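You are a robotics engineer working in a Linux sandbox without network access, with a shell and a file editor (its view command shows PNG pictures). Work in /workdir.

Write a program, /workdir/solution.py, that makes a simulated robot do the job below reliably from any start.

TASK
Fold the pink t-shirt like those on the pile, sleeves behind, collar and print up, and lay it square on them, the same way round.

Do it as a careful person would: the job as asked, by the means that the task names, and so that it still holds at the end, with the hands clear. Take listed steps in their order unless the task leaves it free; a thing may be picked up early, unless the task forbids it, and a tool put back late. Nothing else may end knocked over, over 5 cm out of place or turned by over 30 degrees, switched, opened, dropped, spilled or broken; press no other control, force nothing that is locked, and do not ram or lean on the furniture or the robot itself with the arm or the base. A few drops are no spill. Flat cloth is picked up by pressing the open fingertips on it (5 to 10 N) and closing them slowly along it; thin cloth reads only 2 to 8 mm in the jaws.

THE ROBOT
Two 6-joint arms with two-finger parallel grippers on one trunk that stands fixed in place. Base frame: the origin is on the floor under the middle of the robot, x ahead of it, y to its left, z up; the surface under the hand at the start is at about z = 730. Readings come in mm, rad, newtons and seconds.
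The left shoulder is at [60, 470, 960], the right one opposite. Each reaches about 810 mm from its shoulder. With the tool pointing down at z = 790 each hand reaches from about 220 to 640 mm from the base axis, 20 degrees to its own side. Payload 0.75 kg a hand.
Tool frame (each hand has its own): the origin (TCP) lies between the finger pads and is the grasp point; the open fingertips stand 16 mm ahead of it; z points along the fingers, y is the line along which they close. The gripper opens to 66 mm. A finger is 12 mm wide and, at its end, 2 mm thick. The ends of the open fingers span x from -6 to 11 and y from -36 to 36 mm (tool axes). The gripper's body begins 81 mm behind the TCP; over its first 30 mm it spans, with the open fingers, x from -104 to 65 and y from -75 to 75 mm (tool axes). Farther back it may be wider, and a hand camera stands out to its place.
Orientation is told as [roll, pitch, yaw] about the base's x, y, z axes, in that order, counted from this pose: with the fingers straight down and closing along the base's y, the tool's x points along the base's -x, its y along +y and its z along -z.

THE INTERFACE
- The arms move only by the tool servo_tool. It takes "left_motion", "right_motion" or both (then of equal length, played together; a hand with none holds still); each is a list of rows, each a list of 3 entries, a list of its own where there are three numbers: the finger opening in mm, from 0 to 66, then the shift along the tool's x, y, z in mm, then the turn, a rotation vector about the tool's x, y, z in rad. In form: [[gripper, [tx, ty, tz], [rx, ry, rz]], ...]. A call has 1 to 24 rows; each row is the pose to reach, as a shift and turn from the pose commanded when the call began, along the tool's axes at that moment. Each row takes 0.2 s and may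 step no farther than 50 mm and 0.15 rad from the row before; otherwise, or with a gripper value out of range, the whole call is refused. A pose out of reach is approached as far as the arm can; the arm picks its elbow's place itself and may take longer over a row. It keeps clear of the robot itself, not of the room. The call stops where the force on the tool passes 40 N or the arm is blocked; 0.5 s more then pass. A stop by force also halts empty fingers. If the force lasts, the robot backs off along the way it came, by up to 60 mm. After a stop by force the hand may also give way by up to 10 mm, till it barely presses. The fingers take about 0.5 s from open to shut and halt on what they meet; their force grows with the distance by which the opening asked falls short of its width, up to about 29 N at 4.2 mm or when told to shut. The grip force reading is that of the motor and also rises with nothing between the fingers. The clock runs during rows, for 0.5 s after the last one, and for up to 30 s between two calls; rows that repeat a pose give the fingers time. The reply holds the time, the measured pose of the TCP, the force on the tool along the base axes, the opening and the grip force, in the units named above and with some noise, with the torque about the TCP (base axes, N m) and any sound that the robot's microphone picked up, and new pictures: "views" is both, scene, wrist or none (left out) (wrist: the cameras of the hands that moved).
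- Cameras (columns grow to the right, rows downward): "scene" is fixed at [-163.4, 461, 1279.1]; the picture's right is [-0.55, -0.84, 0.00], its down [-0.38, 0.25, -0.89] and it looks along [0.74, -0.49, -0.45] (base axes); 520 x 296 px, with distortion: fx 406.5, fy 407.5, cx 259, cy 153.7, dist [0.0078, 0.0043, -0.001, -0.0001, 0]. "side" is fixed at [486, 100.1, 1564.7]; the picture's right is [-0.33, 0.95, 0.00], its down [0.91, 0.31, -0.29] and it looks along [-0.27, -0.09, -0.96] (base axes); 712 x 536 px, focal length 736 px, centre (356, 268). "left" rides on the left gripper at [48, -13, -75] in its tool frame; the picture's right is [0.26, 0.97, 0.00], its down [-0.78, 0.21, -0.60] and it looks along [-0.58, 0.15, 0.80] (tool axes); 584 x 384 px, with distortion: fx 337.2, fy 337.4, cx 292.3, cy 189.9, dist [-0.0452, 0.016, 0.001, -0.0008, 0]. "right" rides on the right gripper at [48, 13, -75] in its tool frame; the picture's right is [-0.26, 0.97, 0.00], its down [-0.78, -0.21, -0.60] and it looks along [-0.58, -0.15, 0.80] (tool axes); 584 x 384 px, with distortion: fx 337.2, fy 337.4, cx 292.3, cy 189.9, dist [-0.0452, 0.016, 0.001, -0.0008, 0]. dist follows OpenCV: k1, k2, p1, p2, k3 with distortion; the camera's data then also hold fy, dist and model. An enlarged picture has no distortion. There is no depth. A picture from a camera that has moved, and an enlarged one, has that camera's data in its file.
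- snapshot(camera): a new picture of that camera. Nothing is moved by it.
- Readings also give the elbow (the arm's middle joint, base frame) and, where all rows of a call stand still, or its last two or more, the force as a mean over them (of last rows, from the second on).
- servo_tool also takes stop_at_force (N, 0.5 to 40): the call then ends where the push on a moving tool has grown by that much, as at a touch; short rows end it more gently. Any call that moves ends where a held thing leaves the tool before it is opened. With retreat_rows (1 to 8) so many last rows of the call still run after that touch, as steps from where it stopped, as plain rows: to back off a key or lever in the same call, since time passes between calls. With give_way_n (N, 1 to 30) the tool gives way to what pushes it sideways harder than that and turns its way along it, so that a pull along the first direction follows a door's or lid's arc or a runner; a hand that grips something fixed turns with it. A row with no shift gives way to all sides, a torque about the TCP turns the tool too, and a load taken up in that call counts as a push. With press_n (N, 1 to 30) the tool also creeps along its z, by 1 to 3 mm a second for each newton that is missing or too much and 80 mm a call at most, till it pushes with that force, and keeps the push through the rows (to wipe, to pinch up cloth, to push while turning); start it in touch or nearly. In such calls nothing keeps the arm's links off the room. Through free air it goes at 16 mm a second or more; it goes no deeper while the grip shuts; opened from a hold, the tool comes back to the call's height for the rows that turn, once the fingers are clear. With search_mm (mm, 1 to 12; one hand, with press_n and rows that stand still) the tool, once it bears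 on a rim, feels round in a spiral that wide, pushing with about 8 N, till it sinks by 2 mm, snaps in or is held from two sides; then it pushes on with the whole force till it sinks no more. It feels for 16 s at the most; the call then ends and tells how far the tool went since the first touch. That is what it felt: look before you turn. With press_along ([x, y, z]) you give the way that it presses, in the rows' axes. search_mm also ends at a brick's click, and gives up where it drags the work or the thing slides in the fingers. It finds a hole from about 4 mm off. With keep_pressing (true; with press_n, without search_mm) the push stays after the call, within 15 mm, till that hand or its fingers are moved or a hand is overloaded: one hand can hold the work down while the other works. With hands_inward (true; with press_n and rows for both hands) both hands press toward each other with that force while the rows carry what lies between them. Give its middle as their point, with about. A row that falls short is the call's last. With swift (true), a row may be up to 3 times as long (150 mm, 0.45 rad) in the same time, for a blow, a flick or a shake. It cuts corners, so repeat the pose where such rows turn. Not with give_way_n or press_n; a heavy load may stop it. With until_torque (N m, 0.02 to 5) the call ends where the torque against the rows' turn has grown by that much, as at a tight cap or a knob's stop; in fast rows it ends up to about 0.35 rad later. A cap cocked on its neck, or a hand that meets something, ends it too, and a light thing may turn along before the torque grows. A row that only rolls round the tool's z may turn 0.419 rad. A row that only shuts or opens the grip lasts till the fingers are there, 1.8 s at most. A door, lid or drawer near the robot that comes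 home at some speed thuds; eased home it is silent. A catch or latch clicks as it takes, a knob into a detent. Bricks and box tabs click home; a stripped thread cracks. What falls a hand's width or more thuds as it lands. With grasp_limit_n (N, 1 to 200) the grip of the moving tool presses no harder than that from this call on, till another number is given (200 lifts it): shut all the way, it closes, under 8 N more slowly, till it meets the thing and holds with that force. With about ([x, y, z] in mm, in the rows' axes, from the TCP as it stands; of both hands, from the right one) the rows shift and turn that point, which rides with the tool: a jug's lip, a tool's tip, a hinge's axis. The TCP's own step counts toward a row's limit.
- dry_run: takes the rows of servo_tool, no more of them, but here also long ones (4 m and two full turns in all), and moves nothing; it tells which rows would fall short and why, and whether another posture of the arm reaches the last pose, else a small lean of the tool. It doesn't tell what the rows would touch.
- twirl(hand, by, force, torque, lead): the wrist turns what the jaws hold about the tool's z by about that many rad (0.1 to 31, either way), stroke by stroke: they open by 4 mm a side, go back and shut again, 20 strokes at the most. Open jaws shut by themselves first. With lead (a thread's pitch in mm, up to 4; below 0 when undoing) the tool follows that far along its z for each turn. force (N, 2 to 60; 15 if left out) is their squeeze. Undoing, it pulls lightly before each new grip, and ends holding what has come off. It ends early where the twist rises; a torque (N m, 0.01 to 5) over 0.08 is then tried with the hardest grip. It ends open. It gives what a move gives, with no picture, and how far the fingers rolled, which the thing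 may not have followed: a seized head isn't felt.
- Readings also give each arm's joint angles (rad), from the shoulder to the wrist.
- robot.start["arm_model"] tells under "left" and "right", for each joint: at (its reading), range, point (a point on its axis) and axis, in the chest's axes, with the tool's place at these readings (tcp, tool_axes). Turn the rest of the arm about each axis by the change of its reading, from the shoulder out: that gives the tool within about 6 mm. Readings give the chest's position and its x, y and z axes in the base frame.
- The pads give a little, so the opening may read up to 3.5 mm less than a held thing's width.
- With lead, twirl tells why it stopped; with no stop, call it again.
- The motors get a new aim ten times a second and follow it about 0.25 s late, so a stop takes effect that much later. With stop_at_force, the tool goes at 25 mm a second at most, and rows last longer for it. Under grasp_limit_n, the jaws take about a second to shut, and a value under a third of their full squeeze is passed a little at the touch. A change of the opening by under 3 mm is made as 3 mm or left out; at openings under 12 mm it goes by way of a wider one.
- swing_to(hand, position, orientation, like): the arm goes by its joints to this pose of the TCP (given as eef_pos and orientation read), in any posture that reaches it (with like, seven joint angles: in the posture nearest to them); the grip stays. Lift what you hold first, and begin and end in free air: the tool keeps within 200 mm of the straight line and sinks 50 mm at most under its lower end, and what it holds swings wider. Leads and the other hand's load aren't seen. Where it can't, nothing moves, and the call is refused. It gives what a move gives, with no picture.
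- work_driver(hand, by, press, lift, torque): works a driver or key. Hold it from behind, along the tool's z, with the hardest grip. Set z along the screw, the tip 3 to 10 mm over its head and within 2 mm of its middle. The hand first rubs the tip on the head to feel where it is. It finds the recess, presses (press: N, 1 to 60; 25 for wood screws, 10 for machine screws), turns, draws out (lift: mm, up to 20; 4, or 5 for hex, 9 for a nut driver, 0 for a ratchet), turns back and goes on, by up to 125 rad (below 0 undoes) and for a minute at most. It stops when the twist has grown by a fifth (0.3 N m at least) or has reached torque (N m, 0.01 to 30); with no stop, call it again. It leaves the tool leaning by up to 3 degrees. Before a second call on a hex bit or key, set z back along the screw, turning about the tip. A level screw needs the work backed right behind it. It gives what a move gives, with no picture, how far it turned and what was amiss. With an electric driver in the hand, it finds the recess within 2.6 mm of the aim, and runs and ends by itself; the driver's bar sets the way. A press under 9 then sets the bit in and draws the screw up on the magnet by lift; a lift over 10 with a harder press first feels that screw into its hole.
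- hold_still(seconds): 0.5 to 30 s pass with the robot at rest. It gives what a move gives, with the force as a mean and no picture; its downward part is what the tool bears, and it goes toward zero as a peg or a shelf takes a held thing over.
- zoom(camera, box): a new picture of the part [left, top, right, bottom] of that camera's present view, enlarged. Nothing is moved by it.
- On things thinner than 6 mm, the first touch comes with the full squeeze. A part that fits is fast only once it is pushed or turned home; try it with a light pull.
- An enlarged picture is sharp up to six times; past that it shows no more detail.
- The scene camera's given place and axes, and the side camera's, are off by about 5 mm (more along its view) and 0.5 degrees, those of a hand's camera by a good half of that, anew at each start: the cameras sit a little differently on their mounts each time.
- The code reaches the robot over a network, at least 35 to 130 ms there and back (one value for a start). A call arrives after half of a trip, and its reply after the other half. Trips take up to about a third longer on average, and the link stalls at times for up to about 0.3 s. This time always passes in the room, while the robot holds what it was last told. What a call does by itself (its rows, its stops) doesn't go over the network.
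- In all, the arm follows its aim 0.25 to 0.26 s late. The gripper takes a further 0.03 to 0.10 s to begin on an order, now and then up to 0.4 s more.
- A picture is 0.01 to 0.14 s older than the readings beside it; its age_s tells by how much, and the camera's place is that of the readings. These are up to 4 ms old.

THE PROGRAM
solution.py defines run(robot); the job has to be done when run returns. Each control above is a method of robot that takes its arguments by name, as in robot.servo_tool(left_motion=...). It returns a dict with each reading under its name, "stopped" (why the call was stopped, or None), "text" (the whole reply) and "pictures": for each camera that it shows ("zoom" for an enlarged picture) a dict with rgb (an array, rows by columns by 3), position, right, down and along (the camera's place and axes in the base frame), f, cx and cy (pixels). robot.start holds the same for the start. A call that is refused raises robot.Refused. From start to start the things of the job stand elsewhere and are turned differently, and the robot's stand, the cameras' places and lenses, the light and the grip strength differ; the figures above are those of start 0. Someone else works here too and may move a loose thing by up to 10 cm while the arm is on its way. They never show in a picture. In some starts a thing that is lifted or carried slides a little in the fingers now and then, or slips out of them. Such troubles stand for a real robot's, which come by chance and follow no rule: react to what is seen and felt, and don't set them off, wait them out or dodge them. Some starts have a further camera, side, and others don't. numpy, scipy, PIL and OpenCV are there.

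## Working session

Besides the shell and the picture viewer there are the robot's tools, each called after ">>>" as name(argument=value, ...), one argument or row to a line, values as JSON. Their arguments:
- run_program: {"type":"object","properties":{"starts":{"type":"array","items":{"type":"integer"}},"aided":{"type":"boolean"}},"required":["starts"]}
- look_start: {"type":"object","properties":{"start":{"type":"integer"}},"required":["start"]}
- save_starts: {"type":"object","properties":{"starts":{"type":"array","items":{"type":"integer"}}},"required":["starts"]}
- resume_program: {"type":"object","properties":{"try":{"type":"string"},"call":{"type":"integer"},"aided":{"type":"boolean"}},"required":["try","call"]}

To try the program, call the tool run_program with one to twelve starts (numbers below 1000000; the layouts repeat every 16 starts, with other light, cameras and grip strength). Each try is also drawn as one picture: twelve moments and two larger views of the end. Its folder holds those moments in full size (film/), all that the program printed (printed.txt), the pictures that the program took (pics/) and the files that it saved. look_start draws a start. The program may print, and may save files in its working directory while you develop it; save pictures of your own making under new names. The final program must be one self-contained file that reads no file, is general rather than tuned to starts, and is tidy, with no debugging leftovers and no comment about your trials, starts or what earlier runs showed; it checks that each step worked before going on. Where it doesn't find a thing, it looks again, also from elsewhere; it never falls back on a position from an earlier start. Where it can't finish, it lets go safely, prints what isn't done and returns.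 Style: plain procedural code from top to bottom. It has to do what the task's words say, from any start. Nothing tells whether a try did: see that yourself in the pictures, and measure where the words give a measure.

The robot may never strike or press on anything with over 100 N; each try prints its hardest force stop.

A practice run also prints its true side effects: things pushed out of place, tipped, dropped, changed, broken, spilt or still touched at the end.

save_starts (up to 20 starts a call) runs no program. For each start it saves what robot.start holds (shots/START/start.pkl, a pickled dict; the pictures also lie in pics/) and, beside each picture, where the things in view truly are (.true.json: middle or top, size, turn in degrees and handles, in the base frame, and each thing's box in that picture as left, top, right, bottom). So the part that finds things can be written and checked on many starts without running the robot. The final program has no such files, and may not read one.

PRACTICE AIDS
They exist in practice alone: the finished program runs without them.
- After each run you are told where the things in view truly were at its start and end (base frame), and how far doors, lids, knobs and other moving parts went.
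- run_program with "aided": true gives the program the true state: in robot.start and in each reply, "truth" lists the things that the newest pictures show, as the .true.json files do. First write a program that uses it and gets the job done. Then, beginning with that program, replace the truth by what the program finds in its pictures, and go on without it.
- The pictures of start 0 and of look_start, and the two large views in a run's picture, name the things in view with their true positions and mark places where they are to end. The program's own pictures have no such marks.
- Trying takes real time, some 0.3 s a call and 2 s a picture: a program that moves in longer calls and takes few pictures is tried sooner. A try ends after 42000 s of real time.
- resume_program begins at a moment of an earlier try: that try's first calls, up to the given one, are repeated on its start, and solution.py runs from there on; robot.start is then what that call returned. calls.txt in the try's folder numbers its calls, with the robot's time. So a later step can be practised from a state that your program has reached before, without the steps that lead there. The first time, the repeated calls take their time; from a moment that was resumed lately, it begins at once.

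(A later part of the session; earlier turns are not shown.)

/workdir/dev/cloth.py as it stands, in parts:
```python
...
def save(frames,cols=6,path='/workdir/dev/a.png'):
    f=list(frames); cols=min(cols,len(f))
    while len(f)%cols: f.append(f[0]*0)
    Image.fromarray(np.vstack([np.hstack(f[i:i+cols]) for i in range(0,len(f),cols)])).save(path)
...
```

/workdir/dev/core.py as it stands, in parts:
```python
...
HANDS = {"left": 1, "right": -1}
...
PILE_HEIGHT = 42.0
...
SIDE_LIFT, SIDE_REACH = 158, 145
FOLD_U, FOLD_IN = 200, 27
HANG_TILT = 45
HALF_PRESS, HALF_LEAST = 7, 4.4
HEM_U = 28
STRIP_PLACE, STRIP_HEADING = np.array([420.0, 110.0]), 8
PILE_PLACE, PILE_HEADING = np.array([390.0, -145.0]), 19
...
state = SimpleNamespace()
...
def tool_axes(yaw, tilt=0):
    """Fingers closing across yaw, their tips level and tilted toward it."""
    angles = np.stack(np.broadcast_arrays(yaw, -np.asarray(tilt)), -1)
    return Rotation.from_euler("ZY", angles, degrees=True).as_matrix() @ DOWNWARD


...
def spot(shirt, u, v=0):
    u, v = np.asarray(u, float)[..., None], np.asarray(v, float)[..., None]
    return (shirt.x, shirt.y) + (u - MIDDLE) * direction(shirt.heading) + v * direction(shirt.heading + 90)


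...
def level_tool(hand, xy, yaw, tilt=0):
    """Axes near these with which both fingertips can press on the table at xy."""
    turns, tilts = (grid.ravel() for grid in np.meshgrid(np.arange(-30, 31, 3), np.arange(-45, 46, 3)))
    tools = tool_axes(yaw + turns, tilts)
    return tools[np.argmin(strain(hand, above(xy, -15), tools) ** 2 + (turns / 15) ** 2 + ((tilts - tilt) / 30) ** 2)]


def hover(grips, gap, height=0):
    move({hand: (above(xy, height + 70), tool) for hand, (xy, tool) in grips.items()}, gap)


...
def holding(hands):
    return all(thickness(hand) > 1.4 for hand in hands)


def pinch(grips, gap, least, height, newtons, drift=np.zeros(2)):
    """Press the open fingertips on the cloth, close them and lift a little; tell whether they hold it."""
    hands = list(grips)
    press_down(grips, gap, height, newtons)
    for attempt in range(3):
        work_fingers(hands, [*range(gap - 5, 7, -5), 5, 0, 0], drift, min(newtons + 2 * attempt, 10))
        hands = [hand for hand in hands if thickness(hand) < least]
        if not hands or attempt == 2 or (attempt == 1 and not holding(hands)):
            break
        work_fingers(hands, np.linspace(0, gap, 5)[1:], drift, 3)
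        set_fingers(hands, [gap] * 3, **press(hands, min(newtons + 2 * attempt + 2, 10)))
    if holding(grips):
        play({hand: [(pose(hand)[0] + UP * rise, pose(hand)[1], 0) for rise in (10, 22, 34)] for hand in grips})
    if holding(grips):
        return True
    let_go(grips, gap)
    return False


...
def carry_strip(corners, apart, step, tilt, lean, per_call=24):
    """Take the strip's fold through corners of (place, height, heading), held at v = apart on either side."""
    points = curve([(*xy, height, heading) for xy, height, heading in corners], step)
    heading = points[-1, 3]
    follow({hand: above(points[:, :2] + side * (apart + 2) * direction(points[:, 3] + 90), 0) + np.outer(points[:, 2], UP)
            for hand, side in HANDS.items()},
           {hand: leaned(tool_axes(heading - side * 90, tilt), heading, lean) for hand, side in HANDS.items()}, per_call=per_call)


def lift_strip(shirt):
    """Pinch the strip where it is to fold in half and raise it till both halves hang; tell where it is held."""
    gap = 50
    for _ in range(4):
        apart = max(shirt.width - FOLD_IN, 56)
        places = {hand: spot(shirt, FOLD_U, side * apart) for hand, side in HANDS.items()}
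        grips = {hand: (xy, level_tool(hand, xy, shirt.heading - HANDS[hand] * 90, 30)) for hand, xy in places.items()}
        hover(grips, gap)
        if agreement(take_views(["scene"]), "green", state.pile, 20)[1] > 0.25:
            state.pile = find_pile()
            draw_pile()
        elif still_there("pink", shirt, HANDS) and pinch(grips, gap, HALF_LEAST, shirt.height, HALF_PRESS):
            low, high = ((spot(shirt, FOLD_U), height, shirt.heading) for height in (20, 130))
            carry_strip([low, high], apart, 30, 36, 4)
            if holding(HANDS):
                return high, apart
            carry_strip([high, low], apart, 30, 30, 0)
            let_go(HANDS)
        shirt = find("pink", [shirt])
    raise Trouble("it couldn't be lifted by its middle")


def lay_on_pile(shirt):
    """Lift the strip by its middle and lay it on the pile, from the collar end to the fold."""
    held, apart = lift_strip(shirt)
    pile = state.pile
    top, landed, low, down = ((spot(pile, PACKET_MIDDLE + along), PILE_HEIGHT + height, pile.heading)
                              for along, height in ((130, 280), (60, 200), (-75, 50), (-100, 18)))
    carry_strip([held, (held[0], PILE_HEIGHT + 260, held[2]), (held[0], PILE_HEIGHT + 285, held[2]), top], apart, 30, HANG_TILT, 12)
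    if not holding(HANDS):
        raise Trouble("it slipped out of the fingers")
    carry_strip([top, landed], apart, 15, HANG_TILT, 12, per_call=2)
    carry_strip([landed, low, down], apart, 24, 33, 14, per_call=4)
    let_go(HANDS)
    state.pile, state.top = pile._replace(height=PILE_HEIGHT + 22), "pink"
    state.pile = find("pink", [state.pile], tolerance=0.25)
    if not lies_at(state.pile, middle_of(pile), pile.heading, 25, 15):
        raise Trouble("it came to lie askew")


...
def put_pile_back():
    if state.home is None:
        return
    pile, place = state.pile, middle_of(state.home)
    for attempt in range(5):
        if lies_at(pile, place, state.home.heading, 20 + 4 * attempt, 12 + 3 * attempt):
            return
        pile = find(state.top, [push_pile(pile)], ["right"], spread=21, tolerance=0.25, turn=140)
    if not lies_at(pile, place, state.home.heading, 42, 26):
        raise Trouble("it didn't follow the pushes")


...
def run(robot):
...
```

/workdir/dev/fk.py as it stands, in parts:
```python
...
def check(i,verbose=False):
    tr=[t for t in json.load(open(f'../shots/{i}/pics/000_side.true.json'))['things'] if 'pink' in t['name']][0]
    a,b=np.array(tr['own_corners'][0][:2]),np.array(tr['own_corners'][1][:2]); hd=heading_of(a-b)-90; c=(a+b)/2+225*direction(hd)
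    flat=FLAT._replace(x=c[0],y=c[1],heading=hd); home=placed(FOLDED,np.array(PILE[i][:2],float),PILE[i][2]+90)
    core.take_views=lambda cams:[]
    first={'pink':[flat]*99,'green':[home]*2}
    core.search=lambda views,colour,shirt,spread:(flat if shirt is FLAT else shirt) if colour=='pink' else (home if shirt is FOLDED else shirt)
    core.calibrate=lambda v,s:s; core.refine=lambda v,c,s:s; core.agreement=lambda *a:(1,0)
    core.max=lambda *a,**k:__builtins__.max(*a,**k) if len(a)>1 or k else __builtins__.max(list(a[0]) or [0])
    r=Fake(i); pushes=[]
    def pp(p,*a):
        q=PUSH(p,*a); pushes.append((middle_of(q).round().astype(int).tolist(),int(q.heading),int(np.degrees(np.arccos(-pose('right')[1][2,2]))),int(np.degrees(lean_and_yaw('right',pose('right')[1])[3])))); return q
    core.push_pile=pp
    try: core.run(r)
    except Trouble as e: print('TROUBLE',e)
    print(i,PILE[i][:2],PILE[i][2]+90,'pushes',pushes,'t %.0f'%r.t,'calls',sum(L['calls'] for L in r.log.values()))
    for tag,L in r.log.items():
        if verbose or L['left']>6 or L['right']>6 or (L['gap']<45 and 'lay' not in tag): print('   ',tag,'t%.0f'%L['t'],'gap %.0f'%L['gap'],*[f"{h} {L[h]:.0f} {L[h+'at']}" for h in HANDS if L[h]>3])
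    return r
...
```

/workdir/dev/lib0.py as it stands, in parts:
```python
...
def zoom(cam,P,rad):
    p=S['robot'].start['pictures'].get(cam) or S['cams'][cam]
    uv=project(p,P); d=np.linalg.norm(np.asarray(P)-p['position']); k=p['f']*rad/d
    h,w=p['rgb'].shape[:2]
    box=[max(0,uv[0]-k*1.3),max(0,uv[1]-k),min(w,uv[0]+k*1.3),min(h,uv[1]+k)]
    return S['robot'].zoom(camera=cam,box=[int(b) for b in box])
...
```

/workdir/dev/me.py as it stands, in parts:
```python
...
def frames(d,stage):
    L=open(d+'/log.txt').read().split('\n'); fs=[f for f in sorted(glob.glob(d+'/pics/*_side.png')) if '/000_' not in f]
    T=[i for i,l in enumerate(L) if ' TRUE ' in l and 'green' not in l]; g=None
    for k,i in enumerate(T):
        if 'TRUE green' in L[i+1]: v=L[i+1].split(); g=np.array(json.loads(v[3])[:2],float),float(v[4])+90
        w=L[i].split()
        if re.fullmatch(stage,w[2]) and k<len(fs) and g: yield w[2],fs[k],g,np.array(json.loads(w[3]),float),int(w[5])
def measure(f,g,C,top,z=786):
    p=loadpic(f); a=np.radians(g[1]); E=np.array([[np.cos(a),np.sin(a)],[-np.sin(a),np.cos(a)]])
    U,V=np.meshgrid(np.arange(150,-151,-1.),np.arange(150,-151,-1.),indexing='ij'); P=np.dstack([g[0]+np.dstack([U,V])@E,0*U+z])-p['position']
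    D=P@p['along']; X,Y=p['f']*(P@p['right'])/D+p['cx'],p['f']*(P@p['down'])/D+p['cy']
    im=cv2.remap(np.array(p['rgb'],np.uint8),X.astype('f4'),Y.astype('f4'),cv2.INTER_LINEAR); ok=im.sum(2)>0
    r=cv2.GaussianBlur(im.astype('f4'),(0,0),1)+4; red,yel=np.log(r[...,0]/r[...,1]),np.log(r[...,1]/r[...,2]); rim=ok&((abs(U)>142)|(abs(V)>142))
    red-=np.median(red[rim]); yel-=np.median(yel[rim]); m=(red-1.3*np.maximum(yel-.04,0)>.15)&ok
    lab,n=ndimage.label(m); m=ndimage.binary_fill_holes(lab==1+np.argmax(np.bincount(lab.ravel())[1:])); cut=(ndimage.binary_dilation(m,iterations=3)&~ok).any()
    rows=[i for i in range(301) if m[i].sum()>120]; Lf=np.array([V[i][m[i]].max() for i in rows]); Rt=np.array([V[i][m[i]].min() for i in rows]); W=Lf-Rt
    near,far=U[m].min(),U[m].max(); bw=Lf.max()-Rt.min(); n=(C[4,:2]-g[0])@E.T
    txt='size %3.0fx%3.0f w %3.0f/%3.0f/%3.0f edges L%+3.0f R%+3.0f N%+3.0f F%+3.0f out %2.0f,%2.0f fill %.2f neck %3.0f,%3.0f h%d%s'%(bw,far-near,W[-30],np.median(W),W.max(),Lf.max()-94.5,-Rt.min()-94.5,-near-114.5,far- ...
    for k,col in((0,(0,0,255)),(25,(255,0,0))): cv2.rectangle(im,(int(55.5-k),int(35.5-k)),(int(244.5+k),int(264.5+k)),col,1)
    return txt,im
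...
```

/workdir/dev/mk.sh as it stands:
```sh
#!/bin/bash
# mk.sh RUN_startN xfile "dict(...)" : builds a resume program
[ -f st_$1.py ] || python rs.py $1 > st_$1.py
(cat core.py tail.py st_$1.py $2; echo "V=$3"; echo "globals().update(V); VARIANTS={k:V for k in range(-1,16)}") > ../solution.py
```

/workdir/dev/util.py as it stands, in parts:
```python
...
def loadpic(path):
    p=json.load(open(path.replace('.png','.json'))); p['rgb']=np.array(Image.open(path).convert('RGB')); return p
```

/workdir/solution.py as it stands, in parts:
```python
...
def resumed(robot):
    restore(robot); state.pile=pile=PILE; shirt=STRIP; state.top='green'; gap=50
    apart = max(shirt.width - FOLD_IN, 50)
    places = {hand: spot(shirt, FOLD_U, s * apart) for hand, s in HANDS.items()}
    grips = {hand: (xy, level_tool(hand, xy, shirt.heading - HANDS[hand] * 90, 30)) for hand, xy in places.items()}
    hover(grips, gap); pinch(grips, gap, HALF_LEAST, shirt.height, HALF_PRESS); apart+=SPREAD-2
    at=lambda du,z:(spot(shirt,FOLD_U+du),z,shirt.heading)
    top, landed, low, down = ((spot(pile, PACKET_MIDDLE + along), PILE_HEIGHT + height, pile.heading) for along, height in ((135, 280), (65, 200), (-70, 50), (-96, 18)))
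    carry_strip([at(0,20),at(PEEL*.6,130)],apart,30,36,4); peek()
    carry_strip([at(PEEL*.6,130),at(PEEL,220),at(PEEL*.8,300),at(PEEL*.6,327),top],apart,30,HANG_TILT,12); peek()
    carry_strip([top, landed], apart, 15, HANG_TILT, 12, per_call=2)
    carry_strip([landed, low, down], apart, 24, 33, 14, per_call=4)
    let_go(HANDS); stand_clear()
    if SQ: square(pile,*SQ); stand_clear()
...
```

```bash
cd /workdir/dev; cat > pk.py <<'E'
# pk.py RUN : zooms + me.py frames into a.png, cloth points along the way
import sys,glob,numpy as np,cv2,subprocess
from PIL import Image
print(subprocess.run(['python','me.py',sys.argv[1],'stand_clear'],capture_output=True,text=True).stdout,end='')
a=np.array(Image.open('a.png')); zs=[cv2.resize(np.array(Image.open(f).convert('RGB')),(301,301),interpolation=cv2.INTER_AREA) for r in sys.argv[1].split(',') for f in sorted(glob.glob(f'../runs/{r}*/pics/*zoom.png'))]
ims=zs+[a[i:i+301,j:j+301] for i in range(0,a.shape[0],301) for j in range(0,a.shape[1],301) if a[i:i+301,j:j+301].any()]; c=min(6,len(ims))
while len(ims)%c: ims.append(ims[0]*0)
Image.fromarray(np.vstack([np.hstack(ims[i:i+c]) for i in range(0,len(ims),c)])).save('a.png')
E
rm -f a.png; python pk.py 018; grep "TRUE [cs]" ../runs/018*/log.txt | cut -c1-120; grep "    \. " ../runs/018*/log.txt | tail -9 | cut -c1-110
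```

```text
018_24 stand_clear size 221x237 w 183/199/221 edges L+14 R+18 N -2 F+10 out 11,11 fill 0.85 neck 105,  2 h41 PEEL: 190, PEEK: True, SQ: (40, 92, 36)
018_24 stand_clear size 215x239 w 183/197/215 edges L+10 R+16 N -2 F+12 out 11, 8 fill 0.85 neck 105, -0 h39 PEEL: 190, PEEK: True, SQ: (40, 92, 36)
135.7   TRUE carry [[392,144,732],[408,57,732],[524,175,736],[529,70,731],[617,135,732]] [510,122,776] 871
140.2   TRUE carry [[494,-25,870],[523,-150,860],[520,-63,900],[506,-109,904],[528,-79,850]] [517,-84,965] 1077
145.3   TRUE carry [[434,-53,779],[465,-181,776],[462,-91,810],[446,-133,812],[491,-103,773]] [455,-110,877] 991
150.3   TRUE carry [[424,-50,774],[456,-193,779],[430,-102,773],[411,-134,777],[487,-97,773]] [371,-137,786] 813
157.9   TRUE stand_clear [[425,-49,774],[456,-193,779],[430,-101,773],[411,-134,777],[487,-97,773]] [371,-136,787] 813
166.1   TRUE sq_in [[430,-55,774],[458,-191,783],[433,-108,772],[414,-139,777],[491,-104,773]] [374,-141,787] 814
172.2   TRUE stand_clear [[427,-52,774],[458,-193,781],[432,-106,773],[413,-139,777],[489,-101,773]] [373,-141,787] 811
160.9     . 11  l[384,18,843]w66.0/0F[-4,6,0] r[472,-257,847]w66.0/0F[-6,-3,0]
162.1     . 3  l[385,8,785]w66.0/0F[-1,1,2] r[478,-250,787]w66.0/0F[2,0,2]
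163.1     . 2  l[381,11,767]w66.0/0F[0,-1,3] r[471,-253,766]w66.0/0F[0,0,3]
164.1     . 2  l[385,-10,762]w66.0/0F[-4,7,1] r[458,-231,762]w66.0/0F[-5,-3,1]
165.2     . 2  l[397,-30,763]w66.0/0F[-6,12,1] r[459,-215,766]w66.0/0F[-3,-4,3]
166.1     . 2  l[398,-31,764]w66.0/0F[-5,10,1] r[460,-214,766]w66.0/0F[-4,-7,2]
167.6     . 3  l[375,-7,808]w66.0/0F[5,-8,-3] r[458,-234,804]w66.0/0F[2,1,-4]
169.3     . 5  l[372,-3,876]w66.0/0F[1,-1,-4] r[457,-235,879]w66.0/0F[0,-1,-3]
172.2     . 11  l[327,378,1023]w66.0/0F[3,-2,1] r[331,-378,1026]w66.0/0F[4,2,1]
```

View /workdir/dev/a.png

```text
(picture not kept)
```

```bash
cd /workdir/dev; sed -i "s/m=(red-1.3\*np.maximum(yel-.04,0)>.15)&ok/m=((red-1.3*np.maximum(yel-.04,0)>.15) if z>780 else (red<-.1))\&ok/" me.py; python - <<'E'
from me import *
for s in (17,18,24,25,27,28,29):
    tag,f,g,C,top=list(frames(f'/workdir/runs/017_start{s}','draw_pile'))[0]
    print(s,measure(f,g,C,top,765)[0][:62],np.round(loadpic(f)['position']))
E
python -c "
import json
for t in json.load(open('/workdir/shots/1/pics/000_side.true.json'))['things']:
    if 'green t' in t['name']: print(t)"; ./mk.sh 017_start24 x2.py "dict(PEEL=100,HANG_TILT=60)"
```

```text
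17 size 182x222 w 170/176/180 edges L -6 R -2 N -4 F -4 out  6, 1 [ 518.  243. 1587.]
18 size 180x221 w 168/174/178 edges L -6 R -4 N -2 F -6 out  5, 2 [ -17.   82. 1890.]
24 size 180x221 w 169/167/175 edges L-10 R +0 N-10 F +2 out  4, 5 [ 223.   -4. 1586.]
25 size 179x220 w 168/170/177 edges L -8 R -2 N +2 F-10 out  4, 2 [ 182.   24. 1606.]
27 size 176x220 w 168/151/170 edges L +6 R-18 N -4 F -4 out  4,23 [  67.  -96. 1880.]
28 size 178x219 w 167/172/177 edges L -4 R -8 N -6 F -4 out  5, 1 [ 169.   15. 1544.]
29 size 179x220 w 167/173/177 edges L +0 R-10 N +0 F-10 out  5, 2 [  85.  -17. 1524.]
{'name': 'folded green t-shirt', 'centre': [475.0, -314.0, 761.0], 'size': [189.0, 229.0, 21.0], 'yaw': -61.0, 'tilt': 0, 'foot_top_z': [751.0, 772.0], 'box': [445, 108, 632, 232]}
```

>>> resume_program(
  try="017_start24",
  call=114,
  aided=true,
)

```text
start 24: the program ran to its end; ended at 161 s after 28 calls; force stops 0; side effects: shirt pile was pushed out of place; picture: runs/019_start24/film.png
truly, at the start (base frame, mm): stencilled pink t-shirt middle [417.0, -122.0, 732.0], its own corners (two of the hem, then the upper outer ends) [[180.0, 37.0, 732.0], [191.0, -295.0, 732.0], [540.0, -370.0, 733.0], [522.0, 134.0, 732.0]], the middle of its top edge [620.0, -115.0, 732.0], 100% lying open; folded green t-shirt middle [430.0, -580.0, 761.0], turned -84.0 degrees; folded yellow t-shirt middle [442.0, -571.0, 740.0], turned -87.0 degrees
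truly, at the end (base frame, mm): stencilled pink t-shirt middle [371.0, -139.0, 787.0], its own corners (two of the hem, then the upper outer ends) [[421.0, -83.0, 775.0], [435.0, -179.0, 776.0], [433.0, -99.0, 779.0], [426.0, -126.0, 773.0]], the middle of its top edge [488.0, -106.0, 776.0], 31% lying open; folded green t-shirt middle [389.0, -135.0, 761.0], turned -70.0 degrees; folded yellow t-shirt middle [398.0, -126.0, 740.0], turned -73.0 degrees
L 4 {'PEEL': 100, 'HANG_TILT': 60}
t 160.9
```

```bash
cd /workdir/dev; ./mk.sh 017_start24 x2.py "dict(PEEL=100,FOLD_IN=40)"
```

```text
(no output)
```

>>> resume_program(
  try="017_start24",
  call=114,
  aided=true,
)

```text
start 24: the program ran to its end; ended at 157 s after 28 calls; force stops 0; side effects: shirt pile was pushed out of place; picture: runs/020_start24/film.png
truly, at the start (base frame, mm): stencilled pink t-shirt middle [417.0, -122.0, 732.0], its own corners (two of the hem, then the upper outer ends) [[180.0, 37.0, 732.0], [191.0, -295.0, 732.0], [540.0, -370.0, 733.0], [522.0, 134.0, 732.0]], the middle of its top edge [620.0, -115.0, 732.0], 100% lying open; folded green t-shirt middle [430.0, -580.0, 761.0], turned -84.0 degrees; folded yellow t-shirt middle [442.0, -571.0, 740.0], turned -87.0 degrees
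truly, at the end (base frame, mm): stencilled pink t-shirt middle [371.0, -141.0, 788.0], its own corners (two of the hem, then the upper outer ends) [[430.0, -91.0, 775.0], [428.0, -173.0, 777.0], [433.0, -92.0, 781.0], [414.0, -137.0, 773.0]], the middle of its top edge [494.0, -103.0, 775.0], 30% lying open; folded green t-shirt middle [389.0, -135.0, 761.0], turned -70.0 degrees; folded yellow t-shirt middle [398.0, -126.0, 740.0], turned -73.0 degrees
L 4 {'PEEL': 100, 'FOLD_IN': 40}
t 157.3
```

```bash
cd /workdir/dev; ./mk.sh 017_start24 x2.py "dict(PEEL=100,SPREAD=12)"
```

```text
(no output)
```

>>> resume_program(
  try="017_start24",
  call=114,
  aided=true,
)

```text
start 24: the program ran to its end; ended at 161 s after 28 calls; force stops 0; side effects: shirt pile was pushed out of place; picture: runs/021_start24/film.png
truly, at the start (base frame, mm): stencilled pink t-shirt middle [417.0, -122.0, 732.0], its own corners (two of the hem, then the upper outer ends) [[180.0, 37.0, 732.0], [191.0, -295.0, 732.0], [540.0, -370.0, 733.0], [522.0, 134.0, 732.0]], the middle of its top edge [620.0, -115.0, 732.0], 100% lying open; folded green t-shirt middle [430.0, -580.0, 761.0], turned -84.0 degrees; folded yellow t-shirt middle [442.0, -571.0, 740.0], turned -87.0 degrees
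truly, at the end (base frame, mm): stencilled pink t-shirt middle [371.0, -139.0, 784.0], its own corners (two of the hem, then the upper outer ends) [[417.0, -62.0, 776.0], [457.0, -214.0, 774.0], [434.0, -113.0, 779.0], [431.0, -109.0, 772.0]], the middle of its top edge [493.0, -103.0, 773.0], 32% lying open; folded green t-shirt middle [389.0, -135.0, 761.0], turned -70.0 degrees; folded yellow t-shirt middle [398.0, -126.0, 740.0], turned -73.0 degrees
L 4 {'PEEL': 100, 'SPREAD': 12}
t 160.8
```

```bash
cd /workdir/dev; ./mk.sh 017_start24 x2.py "dict(PEEL=100,FOLD_IN=16)"
```

```text
(no output)
```

>>> resume_program(
  try="017_start24",
  call=114,
  aided=true,
)

```text
start 24: the program ran to its end; ended at 175 s after 34 calls; force stops 0; side effects: shirt pile was pushed out of place; picture: runs/022_start24/film.png
truly, at the start (base frame, mm): stencilled pink t-shirt middle [417.0, -122.0, 732.0], its own corners (two of the hem, then the upper outer ends) [[180.0, 37.0, 732.0], [191.0, -295.0, 732.0], [540.0, -370.0, 733.0], [522.0, 134.0, 732.0]], the middle of its top edge [620.0, -115.0, 732.0], 100% lying open; folded green t-shirt middle [430.0, -580.0, 761.0], turned -84.0 degrees; folded yellow t-shirt middle [442.0, -571.0, 740.0], turned -87.0 degrees
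truly, at the end (base frame, mm): stencilled pink t-shirt middle [367.0, -136.0, 786.0], its own corners (two of the hem, then the upper outer ends) [[415.0, -64.0, 774.0], [438.0, -177.0, 776.0], [423.0, -106.0, 780.0], [418.0, -113.0, 772.0]], the middle of its top edge [486.0, -106.0, 773.0], 31% lying open; folded green t-shirt middle [389.0, -135.0, 761.0], turned -70.0 degrees; folded yellow t-shirt middle [398.0, -126.0, 740.0], turned -73.0 degrees
L 4 {'PEEL': 100, 'FOLD_IN': 16}
t 174.4
```

```bash
cd /workdir/dev; rm -f a.png; python pk.py 019,020,021,022
```

```text
019_24 stand_clear size 222x239 w 182/200/222 edges L+16 R+18 N +2 F +8 out 16, 6 fill 0.84 neck 103, -7 h41 PEEL: 100, HANG_TILT: 60
020_24 stand_clear size 207x243 w 181/196/206 edges L +4 R+14 N +2 F+12 out  9, 2 fill 0.87 neck 110, -6 h42 PEEL: 100, FOLD_IN: 40
021_24 stand_clear size 231x241 w 195/206/231 edges L+16 R+26 N -0 F+12 out 15,10 fill 0.84 neck 109, -5 h40 PEEL: 100, SPREAD: 12
022_24 stand_clear size 223x232 w 183/205/223 edges L+18 R+16 N -4 F +6 out 12, 5 fill 0.86 neck 101, -6 h46 PEEL: 100, FOLD_IN: 16
```

View /workdir/dev/a.png

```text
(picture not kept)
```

```bash
cd /workdir/dev; python - <<'E'
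s=open('core.py').read()
def rep(a,b,n=1):
    global s
    assert s.count(a)==n,(a,s.count(a)); s=s.replace(a,b)
rep('FOLD_U, FOLD_IN = 200, 27\n','FOLD_U, FOLD_IN, SPREAD = 207, 41, 0\n')
rep('np.array([420.0, 110.0]), 8','np.array([420.0, 118.0]), 5')
rep('side * (apart + 2) * direction','side * (apart + SPREAD) * direction')
rep('apart = max(shirt.width - FOLD_IN, 56)','apart = max(shirt.width - FOLD_IN, 42)')
rep('level_tool(hand, xy, shirt.heading - HANDS[hand] * 90, 30)) for hand, xy in places.items()}\n        hover(grips, gap)\n        if agreement',
    'tool_axes(shirt.heading - HANDS[hand] * 90, 36)) for hand, xy in places.items()}\n        hover(grips, gap)\n        if agreement')
rep('''low, high = ((spot(shirt, FOLD_U), height, shirt.heading) for height in (20, 130))
            carry_strip([low, high], apart, 30, 36, 4)
            if holding(HANDS):
                return high, apart
            carry_strip([high, low], apart, 30, 30, 0)
''','''low, high = ((spot(shirt, FOLD_U + along), height, shirt.heading) for along, height in ((0, 20), (60, 130)))
            carry_strip([low, high], apart, 30, 40, 4)
            if holding(HANDS):
                return shirt, apart
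            carry_strip([high, low], apart, 30, 36, 0)
''')
rep('''    held, apart = lift_strip(shirt)
    pile = state.pile
''','''    shirt, apart = lift_strip(shirt)
    pile = state.pile
    rise = [(spot(shirt, FOLD_U + along), height, shirt.heading) for along, height in ((60, 130), (100, 220), (80, 300), (60, 327))]
''')
rep("((130, 280), (60, 200), (-75, 50), (-100, 18))","((135, 280), (65, 200), (-70, 50), (-96, 18))")
rep("[held, (held[0], PILE_HEIGHT + 260, held[2]), (held[0], PILE_HEIGHT + 285, held[2]), top]","[*rise, top]")
rep("apart, 24, 33, 14, per_call=4","apart, 24, 37, 12, per_call=4")
rep("for rise in (10, 22, 34)] for hand in grips})","for rise in (10, 22, 34)] for hand in grips}, grasp_limit_n=200)")
open('core.py','w').write(s)
f=open('fk.py').read()
f=f.replace("or (L['gap']<45 and 'lay' not in tag)","or L['gap']<28 or 'lay' in tag")
open('fk.py','w').write(f)
E
python fk.py 0 12 2>&1 | cut -c1-170
cat > v3.py <<'E'
A=dict(FOLD_IN=41,SPREAD=1); B=dict(FOLD_IN=47,SPREAD=0); C=dict(FOLD_IN=38,SPREAD=-4)
VARIANTS={1:A,2:A,3:A,13:A,5:B,6:B,8:B,12:B,7:C,9:C,11:C,14:C}
E
for i in 3 5 7 14 19 21 23; do python -c "
import json,numpy as np
from util import *
p=loadpic('/workdir/shots/$i/pics/000_side.png'); H,W=np.shape(p['rgb'])[:2]
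P=np.array([[x,y,785] for x in (270,510) for y in (-270,-20)])-p['position']; D=P@p['along']; X,Y=p['f']*(P@p['right'])/D+p['cx'],p['f']*(P@p['down'])/D+p['cy']
print($i,int(min(X.min(),Y.min(),W-X.max(),H-Y.max())),end='; ')"; done; cat core.py tail.py v3.py > ../solution.py
```

```text
0 (438, -336) -9 pushes [([433, -338], -5, 19, -95)] t 144 calls 82
    lay_on_pile.lift_strip t13 gap 39
    lay_on_pile.carry_strip t13 gap 44
    lay_on_pile.let_go t2 gap 44
    lay_on_pile.find t2 gap 80
12 (540, -391) -25 pushes [([518, -412], 1, 21, -88), ([552, -413], -6, 7, -6), ([556, -386], -11, 27, 78)] t 173 calls 97
    lay_on_pile.lift_strip t13 gap 39
    lay_on_pile.carry_strip t13 gap 44
    lay_on_pile.let_go t2 gap 44
    lay_on_pile.find t2 gap 80
3 49; 5 102; 7 21; 14 92; 19 77; 21 82; 23 29; 
```

```bash
cd /workdir/dev; sed -i 's/20 + 4 \* attempt, 12 + 3 \* attempt/20 + 4 * attempt, 14 + 3 * attempt/' core.py; cat core.py tail.py v3.py > ../solution.py
```

```text
(no output)
```

>>> run_program(
  starts=[14,17,18,19,21,22,23,24,25,27,28,29],
  aided=true,
)

```text
start 14: the program ran to its end; ended at 161 s after 148 calls; force stops 0; side effects: none; picture: runs/023_start14/film.png
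truly, at the start (base frame, mm): stencilled pink t-shirt middle [449.0, -34.0, 732.0], its own corners (two of the hem, then the upper outer ends) [[225.0, 142.0, 732.0], [211.0, -191.0, 732.0], [553.0, -291.0, 733.0], [574.0, 213.0, 733.0]], the middle of its top edge [652.0, -43.0, 732.0], 100% lying open; folded green t-shirt middle [383.0, -454.0, 761.0], turned -99.0 degrees; folded yellow t-shirt middle [393.0, -457.0, 740.0], turned -101.0 degrees
truly, at the end (base frame, mm): stencilled pink t-shirt middle [355.0, -446.0, 784.0], its own corners (two of the hem, then the upper outer ends) [[438.0, -346.0, 732.0], [420.0, -525.0, 775.0], [399.0, -437.0, 777.0], [378.0, -456.0, 776.0]], the middle of its top edge [476.0, -481.0, 773.0], 32% lying open; folded yellow t-shirt middle [384.0, -453.0, 740.0], turned -105.0 degrees
L 14 {'FOLD_IN': 38, 'SPREAD': -4}
t 161.0

start 17: the program ran to its end; ended at 169 s after 147 calls; force stops 0; side effects: none; picture: runs/023_start17/film.png
truly, at the start (base frame, mm): stencilled pink t-shirt middle [463.0, 142.0, 732.0], its own corners (two of the hem, then the upper outer ends) [[226.0, 301.0, 732.0], [237.0, -32.0, 732.0], [586.0, -106.0, 733.0], [569.0, 398.0, 733.0]], the middle of its top edge [666.0, 149.0, 732.0], 100% lying open; folded green t-shirt middle [475.0, -314.0, 761.0], turned -61.0 degrees; folded yellow t-shirt middle [481.0, -309.0, 740.0], turned -64.0 degrees
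truly, at the end (base frame, mm): stencilled pink t-shirt middle [461.0, -308.0, 788.0], its own corners (two of the hem, then the upper outer ends) [[495.0, -210.0, 773.0], [535.0, -298.0, 778.0], [506.0, -244.0, 783.0], [516.0, -323.0, 790.0]], the middle of its top edge [560.0, -240.0, 783.0], 27% lying open; folded green t-shirt middle [477.0, -302.0, 761.0], turned -59.0 degrees; folded yellow t-shirt middle [484.0, -298.0, 740.0], turned -62.0 degrees; shut orange tin middle [358.0, -608.0, 740.0], turned -110.0 degrees; shut purple tin middle [300.0, -670.0, 740.0], turned -78.0 degrees; shut green tin middle [407.0, -675.0, 740.0], turned -85.0 degrees
L 1 {'FOLD_IN': 41, 'SPREAD': 1}
t 168.9

start 18: the program ran to its end; ended at 177 s after 153 calls; force stops 0; side effects: none; picture: runs/023_start18/film.png
truly, at the start (base frame, mm): stencilled pink t-shirt middle [446.0, -35.0, 732.0], its own corners (two of the hem, then the upper outer ends) [[213.0, 130.0, 732.0], [216.0, -203.0, 732.0], [563.0, -286.0, 733.0], [559.0, 218.0, 733.0]], the middle of its top edge [649.0, -34.0, 732.0], 100% lying open; folded green t-shirt middle [422.0, -545.0, 761.0], turned -60.0 degrees; folded yellow t-shirt middle [428.0, -540.0, 740.0], turned -62.0 degrees
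truly, at the end (base frame, mm): stencilled pink t-shirt middle [412.0, -544.0, 786.0], its own corners (two of the hem, then the upper outer ends) [[457.0, -468.0, 777.0], [502.0, -571.0, 775.0], [452.0, -502.0, 786.0], [464.0, -503.0, 773.0]], the middle of its top edge [522.0, -494.0, 773.0], 31% lying open; folded green t-shirt middle [435.0, -536.0, 761.0], turned -58.0 degrees; folded yellow t-shirt middle [440.0, -530.0, 740.0], turned -61.0 degrees
L 2 {'FOLD_IN': 41, 'SPREAD': 1}
t 176.5

start 19: the program ran to its end; ended at 168 s after 149 calls; force stops 0; side effects: none; picture: runs/023_start19/film.png
truly, at the start (base frame, mm): stencilled pink t-shirt middle [424.0, 12.0, 732.0], its own corners (two of the hem, then the upper outer ends) [[192.0, 177.0, 732.0], [194.0, -156.0, 732.0], [540.0, -239.0, 733.0], [537.0, 265.0, 733.0]], the middle of its top edge [627.0, 13.0, 732.0], 100% lying open; folded green t-shirt middle [439.0, -445.0, 761.0], turned -109.0 degrees; folded yellow t-shirt middle [449.0, -443.0, 740.0], turned -112.0 degrees
truly, at the end (base frame, mm): stencilled pink t-shirt middle [418.0, -447.0, 787.0], its own corners (two of the hem, then the upper outer ends) [[496.0, -425.0, 773.0], [470.0, -503.0, 780.0], [480.0, -439.0, 781.0], [453.0, -431.0, 780.0]], the middle of its top edge [533.0, -486.0, 773.0], 29% lying open; folded green t-shirt middle [441.0, -451.0, 761.0], turned -104.0 degrees; folded yellow t-shirt middle [450.0, -453.0, 740.0], turned -106.0 degrees
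L 3 {'FOLD_IN': 41, 'SPREAD': 1}
t 167.9

start 21: the program ran to its end; ended at 189 s after 169 calls; force stops 0; side effects: none; picture: runs/023_start21/film.png
truly, at the start (base frame, mm): stencilled pink t-shirt middle [497.0, -88.0, 732.0], its own corners (two of the hem, then the upper outer ends) [[298.0, 116.0, 732.0], [240.0, -212.0, 732.0], [567.0, -356.0, 733.0], [653.0, 141.0, 733.0]], the middle of its top edge [697.0, -123.0, 732.0], 100% lying open
truly, at the end (base frame, mm): stencilled pink t-shirt middle [495.0, -539.0, 787.0], its own corners (two of the hem, then the upper outer ends) [[561.0, -460.0, 776.0], [570.0, -560.0, 776.0], [554.0, -503.0, 776.0], [529.0, -540.0, 776.0]], the middle of its top edge [609.0, -497.0, 773.0], 28% lying open; folded green t-shirt middle [518.0, -535.0, 761.0], turned -68.0 degrees; folded yellow t-shirt middle [526.0, -527.0, 740.0], turned -71.0 degrees
L 5 {'FOLD_IN': 47, 'SPREAD': 0}
t 189.3

start 22: the program ran to its end; ended at 151 s after 145 calls; force stops 0; side effects: none; picture: runs/023_start22/film.png
truly, at the start (base frame, mm): stencilled pink t-shirt middle [465.0, 115.0, 732.0], its own corners (two of the hem, then the upper outer ends) [[226.0, 271.0, 732.0], [242.0, -62.0, 732.0], [592.0, -131.0, 733.0], [568.0, 373.0, 733.0]], the middle of its top edge [668.0, 125.0, 732.0], 100% lying open; folded green t-shirt middle [398.0, -393.0, 761.0], turned -101.0 degrees; folded yellow t-shirt middle [407.0, -395.0, 740.0], turned -104.0 degrees
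truly, at the end (base frame, mm): stencilled pink t-shirt middle [391.0, -381.0, 787.0], its own corners (two of the hem, then the upper outer ends) [[477.0, -349.0, 773.0], [441.0, -412.0, 776.0], [453.0, -354.0, 792.0], [429.0, -399.0, 779.0]], the middle of its top edge [499.0, -425.0, 774.0], 29% lying open; folded green t-shirt middle [411.0, -384.0, 761.0], turned -100.0 degrees; folded yellow t-shirt middle [421.0, -388.0, 740.0], turned -103.0 degrees; shut orange tin middle [308.0, -658.0, 740.0], turned -110.0 degrees
L 6 {'FOLD_IN': 47, 'SPREAD': 0}
t 150.5

start 23: the program ran to its end; ended at 168 s after 149 calls; force stops 0; side effects: none; picture: runs/023_start23/film.png
truly, at the start (base frame, mm): stencilled pink t-shirt middle [463.0, 129.0, 732.0], its own corners (two of the hem, then the upper outer ends) [[204.0, 248.0, 732.0], [268.0, -79.0, 732.0], [624.0, -96.0, 732.0], [527.0, 399.0, 733.0]], the middle of its top edge [662.0, 169.0, 732.0], 100% lying open; folded green t-shirt middle [440.0, -347.0, 761.0], turned -86.0 degrees; folded yellow t-shirt middle [452.0, -340.0, 740.0], turned -89.0 degrees
truly, at the end (base frame, mm): stencilled pink t-shirt middle [426.0, -352.0, 788.0], its own corners (two of the hem, then the upper outer ends) [[481.0, -301.0, 773.0], [513.0, -408.0, 776.0], [485.0, -310.0, 789.0], [478.0, -376.0, 788.0]], the middle of its top edge [545.0, -364.0, 773.0], 29% lying open; folded green t-shirt middle [446.0, -350.0, 761.0], turned -85.0 degrees; folded yellow t-shirt middle [458.0, -343.0, 740.0], turned -88.0 degrees; shut orange tin middle [308.0, -608.0, 740.0], turned -110.0 degrees; shut green tin middle [357.0, -675.0, 740.0], turned -85.0 degrees; shut purple tin middle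 [250.0, -670.0, 740.0], turned -78.0 degrees
L 7 {'FOLD_IN': 38, 'SPREAD': -4}
t 168.2

start 24: the program ran to its end; ended at 180 s after 165 calls; force stops 0; side effects: none; picture: runs/023_start24/film.png
truly, at the start (base frame, mm): stencilled pink t-shirt middle [417.0, -122.0, 732.0], its own corners (two of the hem, then the upper outer ends) [[180.0, 37.0, 732.0], [191.0, -295.0, 732.0], [540.0, -370.0, 733.0], [522.0, 134.0, 732.0]], the middle of its top edge [620.0, -115.0, 732.0], 100% lying open; folded green t-shirt middle [430.0, -580.0, 761.0], turned -84.0 degrees; folded yellow t-shirt middle [442.0, -571.0, 740.0], turned -87.0 degrees
truly, at the end (base frame, mm): stencilled pink t-shirt middle [435.0, -571.0, 790.0], its own corners (two of the hem, then the upper outer ends) [[515.0, -540.0, 780.0], [490.0, -579.0, 776.0], [489.0, -530.0, 797.0], [455.0, -572.0, 777.0]], the middle of its top edge [550.0, -579.0, 780.0], 27% lying open; folded green t-shirt middle [457.0, -572.0, 761.0], turned -84.0 degrees; folded yellow t-shirt middle [470.0, -565.0, 740.0], turned -88.0 degrees
L 8 {'FOLD_IN': 47, 'SPREAD': 0}
t 179.6

start 25: the program ran to its end; ended at 176 s after 154 calls; force stops 0; side effects: none; picture: runs/023_start25/film.png
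truly, at the start (base frame, mm): stencilled pink t-shirt middle [440.0, 121.0, 732.0], its own corners (two of the hem, then the upper outer ends) [[242.0, 326.0, 732.0], [183.0, -2.0, 732.0], [508.0, -148.0, 733.0], [598.0, 349.0, 733.0]], the middle of its top edge [640.0, 85.0, 732.0], 100% lying open; folded green t-shirt middle [495.0, -423.0, 761.0], turned -115.0 degrees; folded yellow t-shirt middle [504.0, -419.0, 740.0], turned -118.0 degrees
truly, at the end (base frame, mm): stencilled pink t-shirt middle [477.0, -429.0, 787.0], its own corners (two of the hem, then the upper outer ends) [[556.0, -359.0, 777.0], [532.0, -513.0, 775.0], [555.0, -422.0, 783.0], [510.0, -426.0, 777.0]], the middle of its top edge [597.0, -473.0, 773.0], 30% lying open; folded green t-shirt middle [500.0, -432.0, 761.0], turned -101.0 degrees; folded yellow t-shirt middle [511.0, -434.0, 740.0], turned -104.0 degrees; shut orange tin middle [308.0, -658.0, 740.0], turned -110.0 degrees
L 9 {'FOLD_IN': 38, 'SPREAD': -4}
t 175.8

start 27: the program ran to its end; ended at 187 s after 165 calls; force stops 0; side effects: none; picture: runs/023_start27/film.png
truly, at the start (base frame, mm): stencilled pink t-shirt middle [464.0, -64.0, 732.0], its own corners (two of the hem, then the upper outer ends) [[233.0, 103.0, 732.0], [232.0, -230.0, 732.0], [578.0, -317.0, 733.0], [579.0, 188.0, 733.0]], the middle of its top edge [667.0, -64.0, 732.0], 100% lying open
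truly, at the end (base frame, mm): stencilled pink t-shirt middle [436.0, -501.0, 792.0], its own corners (two of the hem, then the upper outer ends) [[513.0, -449.0, 776.0], [494.0, -521.0, 781.0], [506.0, -487.0, 782.0], [454.0, -555.0, 796.0]], the middle of its top edge [566.0, -493.0, 794.0], 23% lying open; folded green t-shirt middle [458.0, -508.0, 761.0], turned -88.0 degrees; folded yellow t-shirt middle [468.0, -505.0, 740.0], turned -91.0 degrees
L 11 {'FOLD_IN': 38, 'SPREAD': -4}
t 186.9

start 28: the program ran to its end; ended at 209 s after 183 calls; force stops 0; side effects: none; picture: runs/023_start28/film.png
truly, at the start (base frame, mm): stencilled pink t-shirt middle [481.0, 138.0, 732.0], its own corners (two of the hem, then the upper outer ends) [[270.0, 330.0, 732.0], [232.0, -1.0, 732.0], [567.0, -125.0, 733.0], [623.0, 376.0, 733.0]], the middle of its top edge [683.0, 116.0, 732.0], 100% lying open
truly, at the end (base frame, mm): stencilled pink t-shirt middle [541.0, -404.0, 788.0], its own corners (two of the hem, then the upper outer ends) [[634.0, -326.0, 758.0], [604.0, -487.0, 778.0], [605.0, -387.0, 787.0], [576.0, -451.0, 782.0]], the middle of its top edge [658.0, -421.0, 773.0], 27% lying open; folded green t-shirt middle [557.0, -413.0, 761.0], turned -99.0 degrees; folded yellow t-shirt middle [563.0, -417.0, 740.0], turned -98.0 degrees; shut orange tin middle [358.0, -658.0, 740.0], turned -110.0 degrees
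L 12 {'FOLD_IN': 47, 'SPREAD': 0}
t 208.7

start 29: the program ran to its end; ended at 202 s after 167 calls; force stops 0; side effects: none; picture: runs/023_start29/film.png
truly, at the start (base frame, mm): stencilled pink t-shirt middle [499.0, -105.0, 732.0], its own corners (two of the hem, then the upper outer ends) [[305.0, 104.0, 732.0], [239.0, -223.0, 732.0], [562.0, -375.0, 733.0], [661.0, 120.0, 733.0]], the middle of its top edge [698.0, -145.0, 732.0], 100% lying open; folded green t-shirt middle [475.0, -528.0, 761.0], turned -60.0 degrees; folded yellow t-shirt middle [481.0, -523.0, 740.0], turned -63.0 degrees
truly, at the end (base frame, mm): stencilled pink t-shirt middle [457.0, -543.0, 787.0], its own corners (two of the hem, then the upper outer ends) [[483.0, -448.0, 774.0], [539.0, -544.0, 779.0], [497.0, -499.0, 783.0], [496.0, -520.0, 775.0]], the middle of its top edge [569.0, -484.0, 773.0], 31% lying open; folded green t-shirt middle [471.0, -534.0, 761.0], turned -59.0 degrees; folded yellow t-shirt middle [476.0, -528.0, 740.0], turned -61.0 degrees
L 13 {'FOLD_IN': 41, 'SPREAD': 1}
t 202.0
```

```bash
cd /workdir/dev; rm -f a.png; python me.py 023
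```

```text
023_14  size 243x237 w 193/209/243 edges L+40 R+14 N +8 F +0 out 26,10 fill 0.80 neck 106, -6 h41 FOLD_IN: 38, SPREAD: -4
023_17  size 206x241 w 164/180/204 edges L+10 R +8 N +6 F +6 out 18, 8 fill 0.82 neck 104, 10 h43 FOLD_IN: 41, SPREAD: 1
023_18  size 224x235 w 198/204/224 edges L+20 R+14 N +8 F -2 out 14, 6 fill 0.85 neck  97,-11 h50 FOLD_IN: 41, SPREAD: 1
023_19  size 207x232 w 184/192/206 edges L +6 R+12 N +6 F -2 out  8, 4 fill 0.87 neck  98,-12 h42 FOLD_IN: 41, SPREAD: 1
023_21  size 206x228 w 174/189/205 edges L+12 R +4 N -4 F +2 out 12, 5 fill 0.86 neck  99,  1 h42 FOLD_IN: 47, SPREAD: 0
023_22  size 194x234 w 183/188/193 edges L -6 R+10 N +8 F -4 out  2, 4 fill 0.89 neck  94,-25 h42 CUT FOLD_IN: 47, SPREAD: 0
023_23  size 202x245 w 170/189/200 edges L +2 R+10 N+18 F -2 out  5,10 fill 0.85 neck  98,-23 h44 FOLD_IN: 38, SPREAD: -4
023_24  size 193x229 w 178/183/192 edges L -4 R +8 N -2 F +2 out  3, 7 fill 0.86 neck  92,-15 h50 FOLD_IN: 47, SPREAD: 0
023_25  size 220x244 w 167/192/220 edges L+10 R+20 N+16 F -0 out 15,15 fill 0.80 neck 102,-23 h49 FOLD_IN: 38, SPREAD: -4
023_27  size 151x243 w 136/142/151 edges L-10 R-28 N +8 F +6 out  4, 5 fill 0.86 neck 108, 10 h55 FOLD_IN: 38, SPREAD: -4
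023_28  size 209x233 w 165/184/209 edges L+20 R +0 N +2 F +2 out 18, 8 fill 0.80 neck 100,  9 h44 FOLD_IN: 47, SPREAD: 0
023_29  size 207x242 w 187/191/201 edges L+12 R +6 N+12 F +0 out  6,10 fill 0.86 neck 110, -7 h39 FOLD_IN: 41, SPREAD: 1
```

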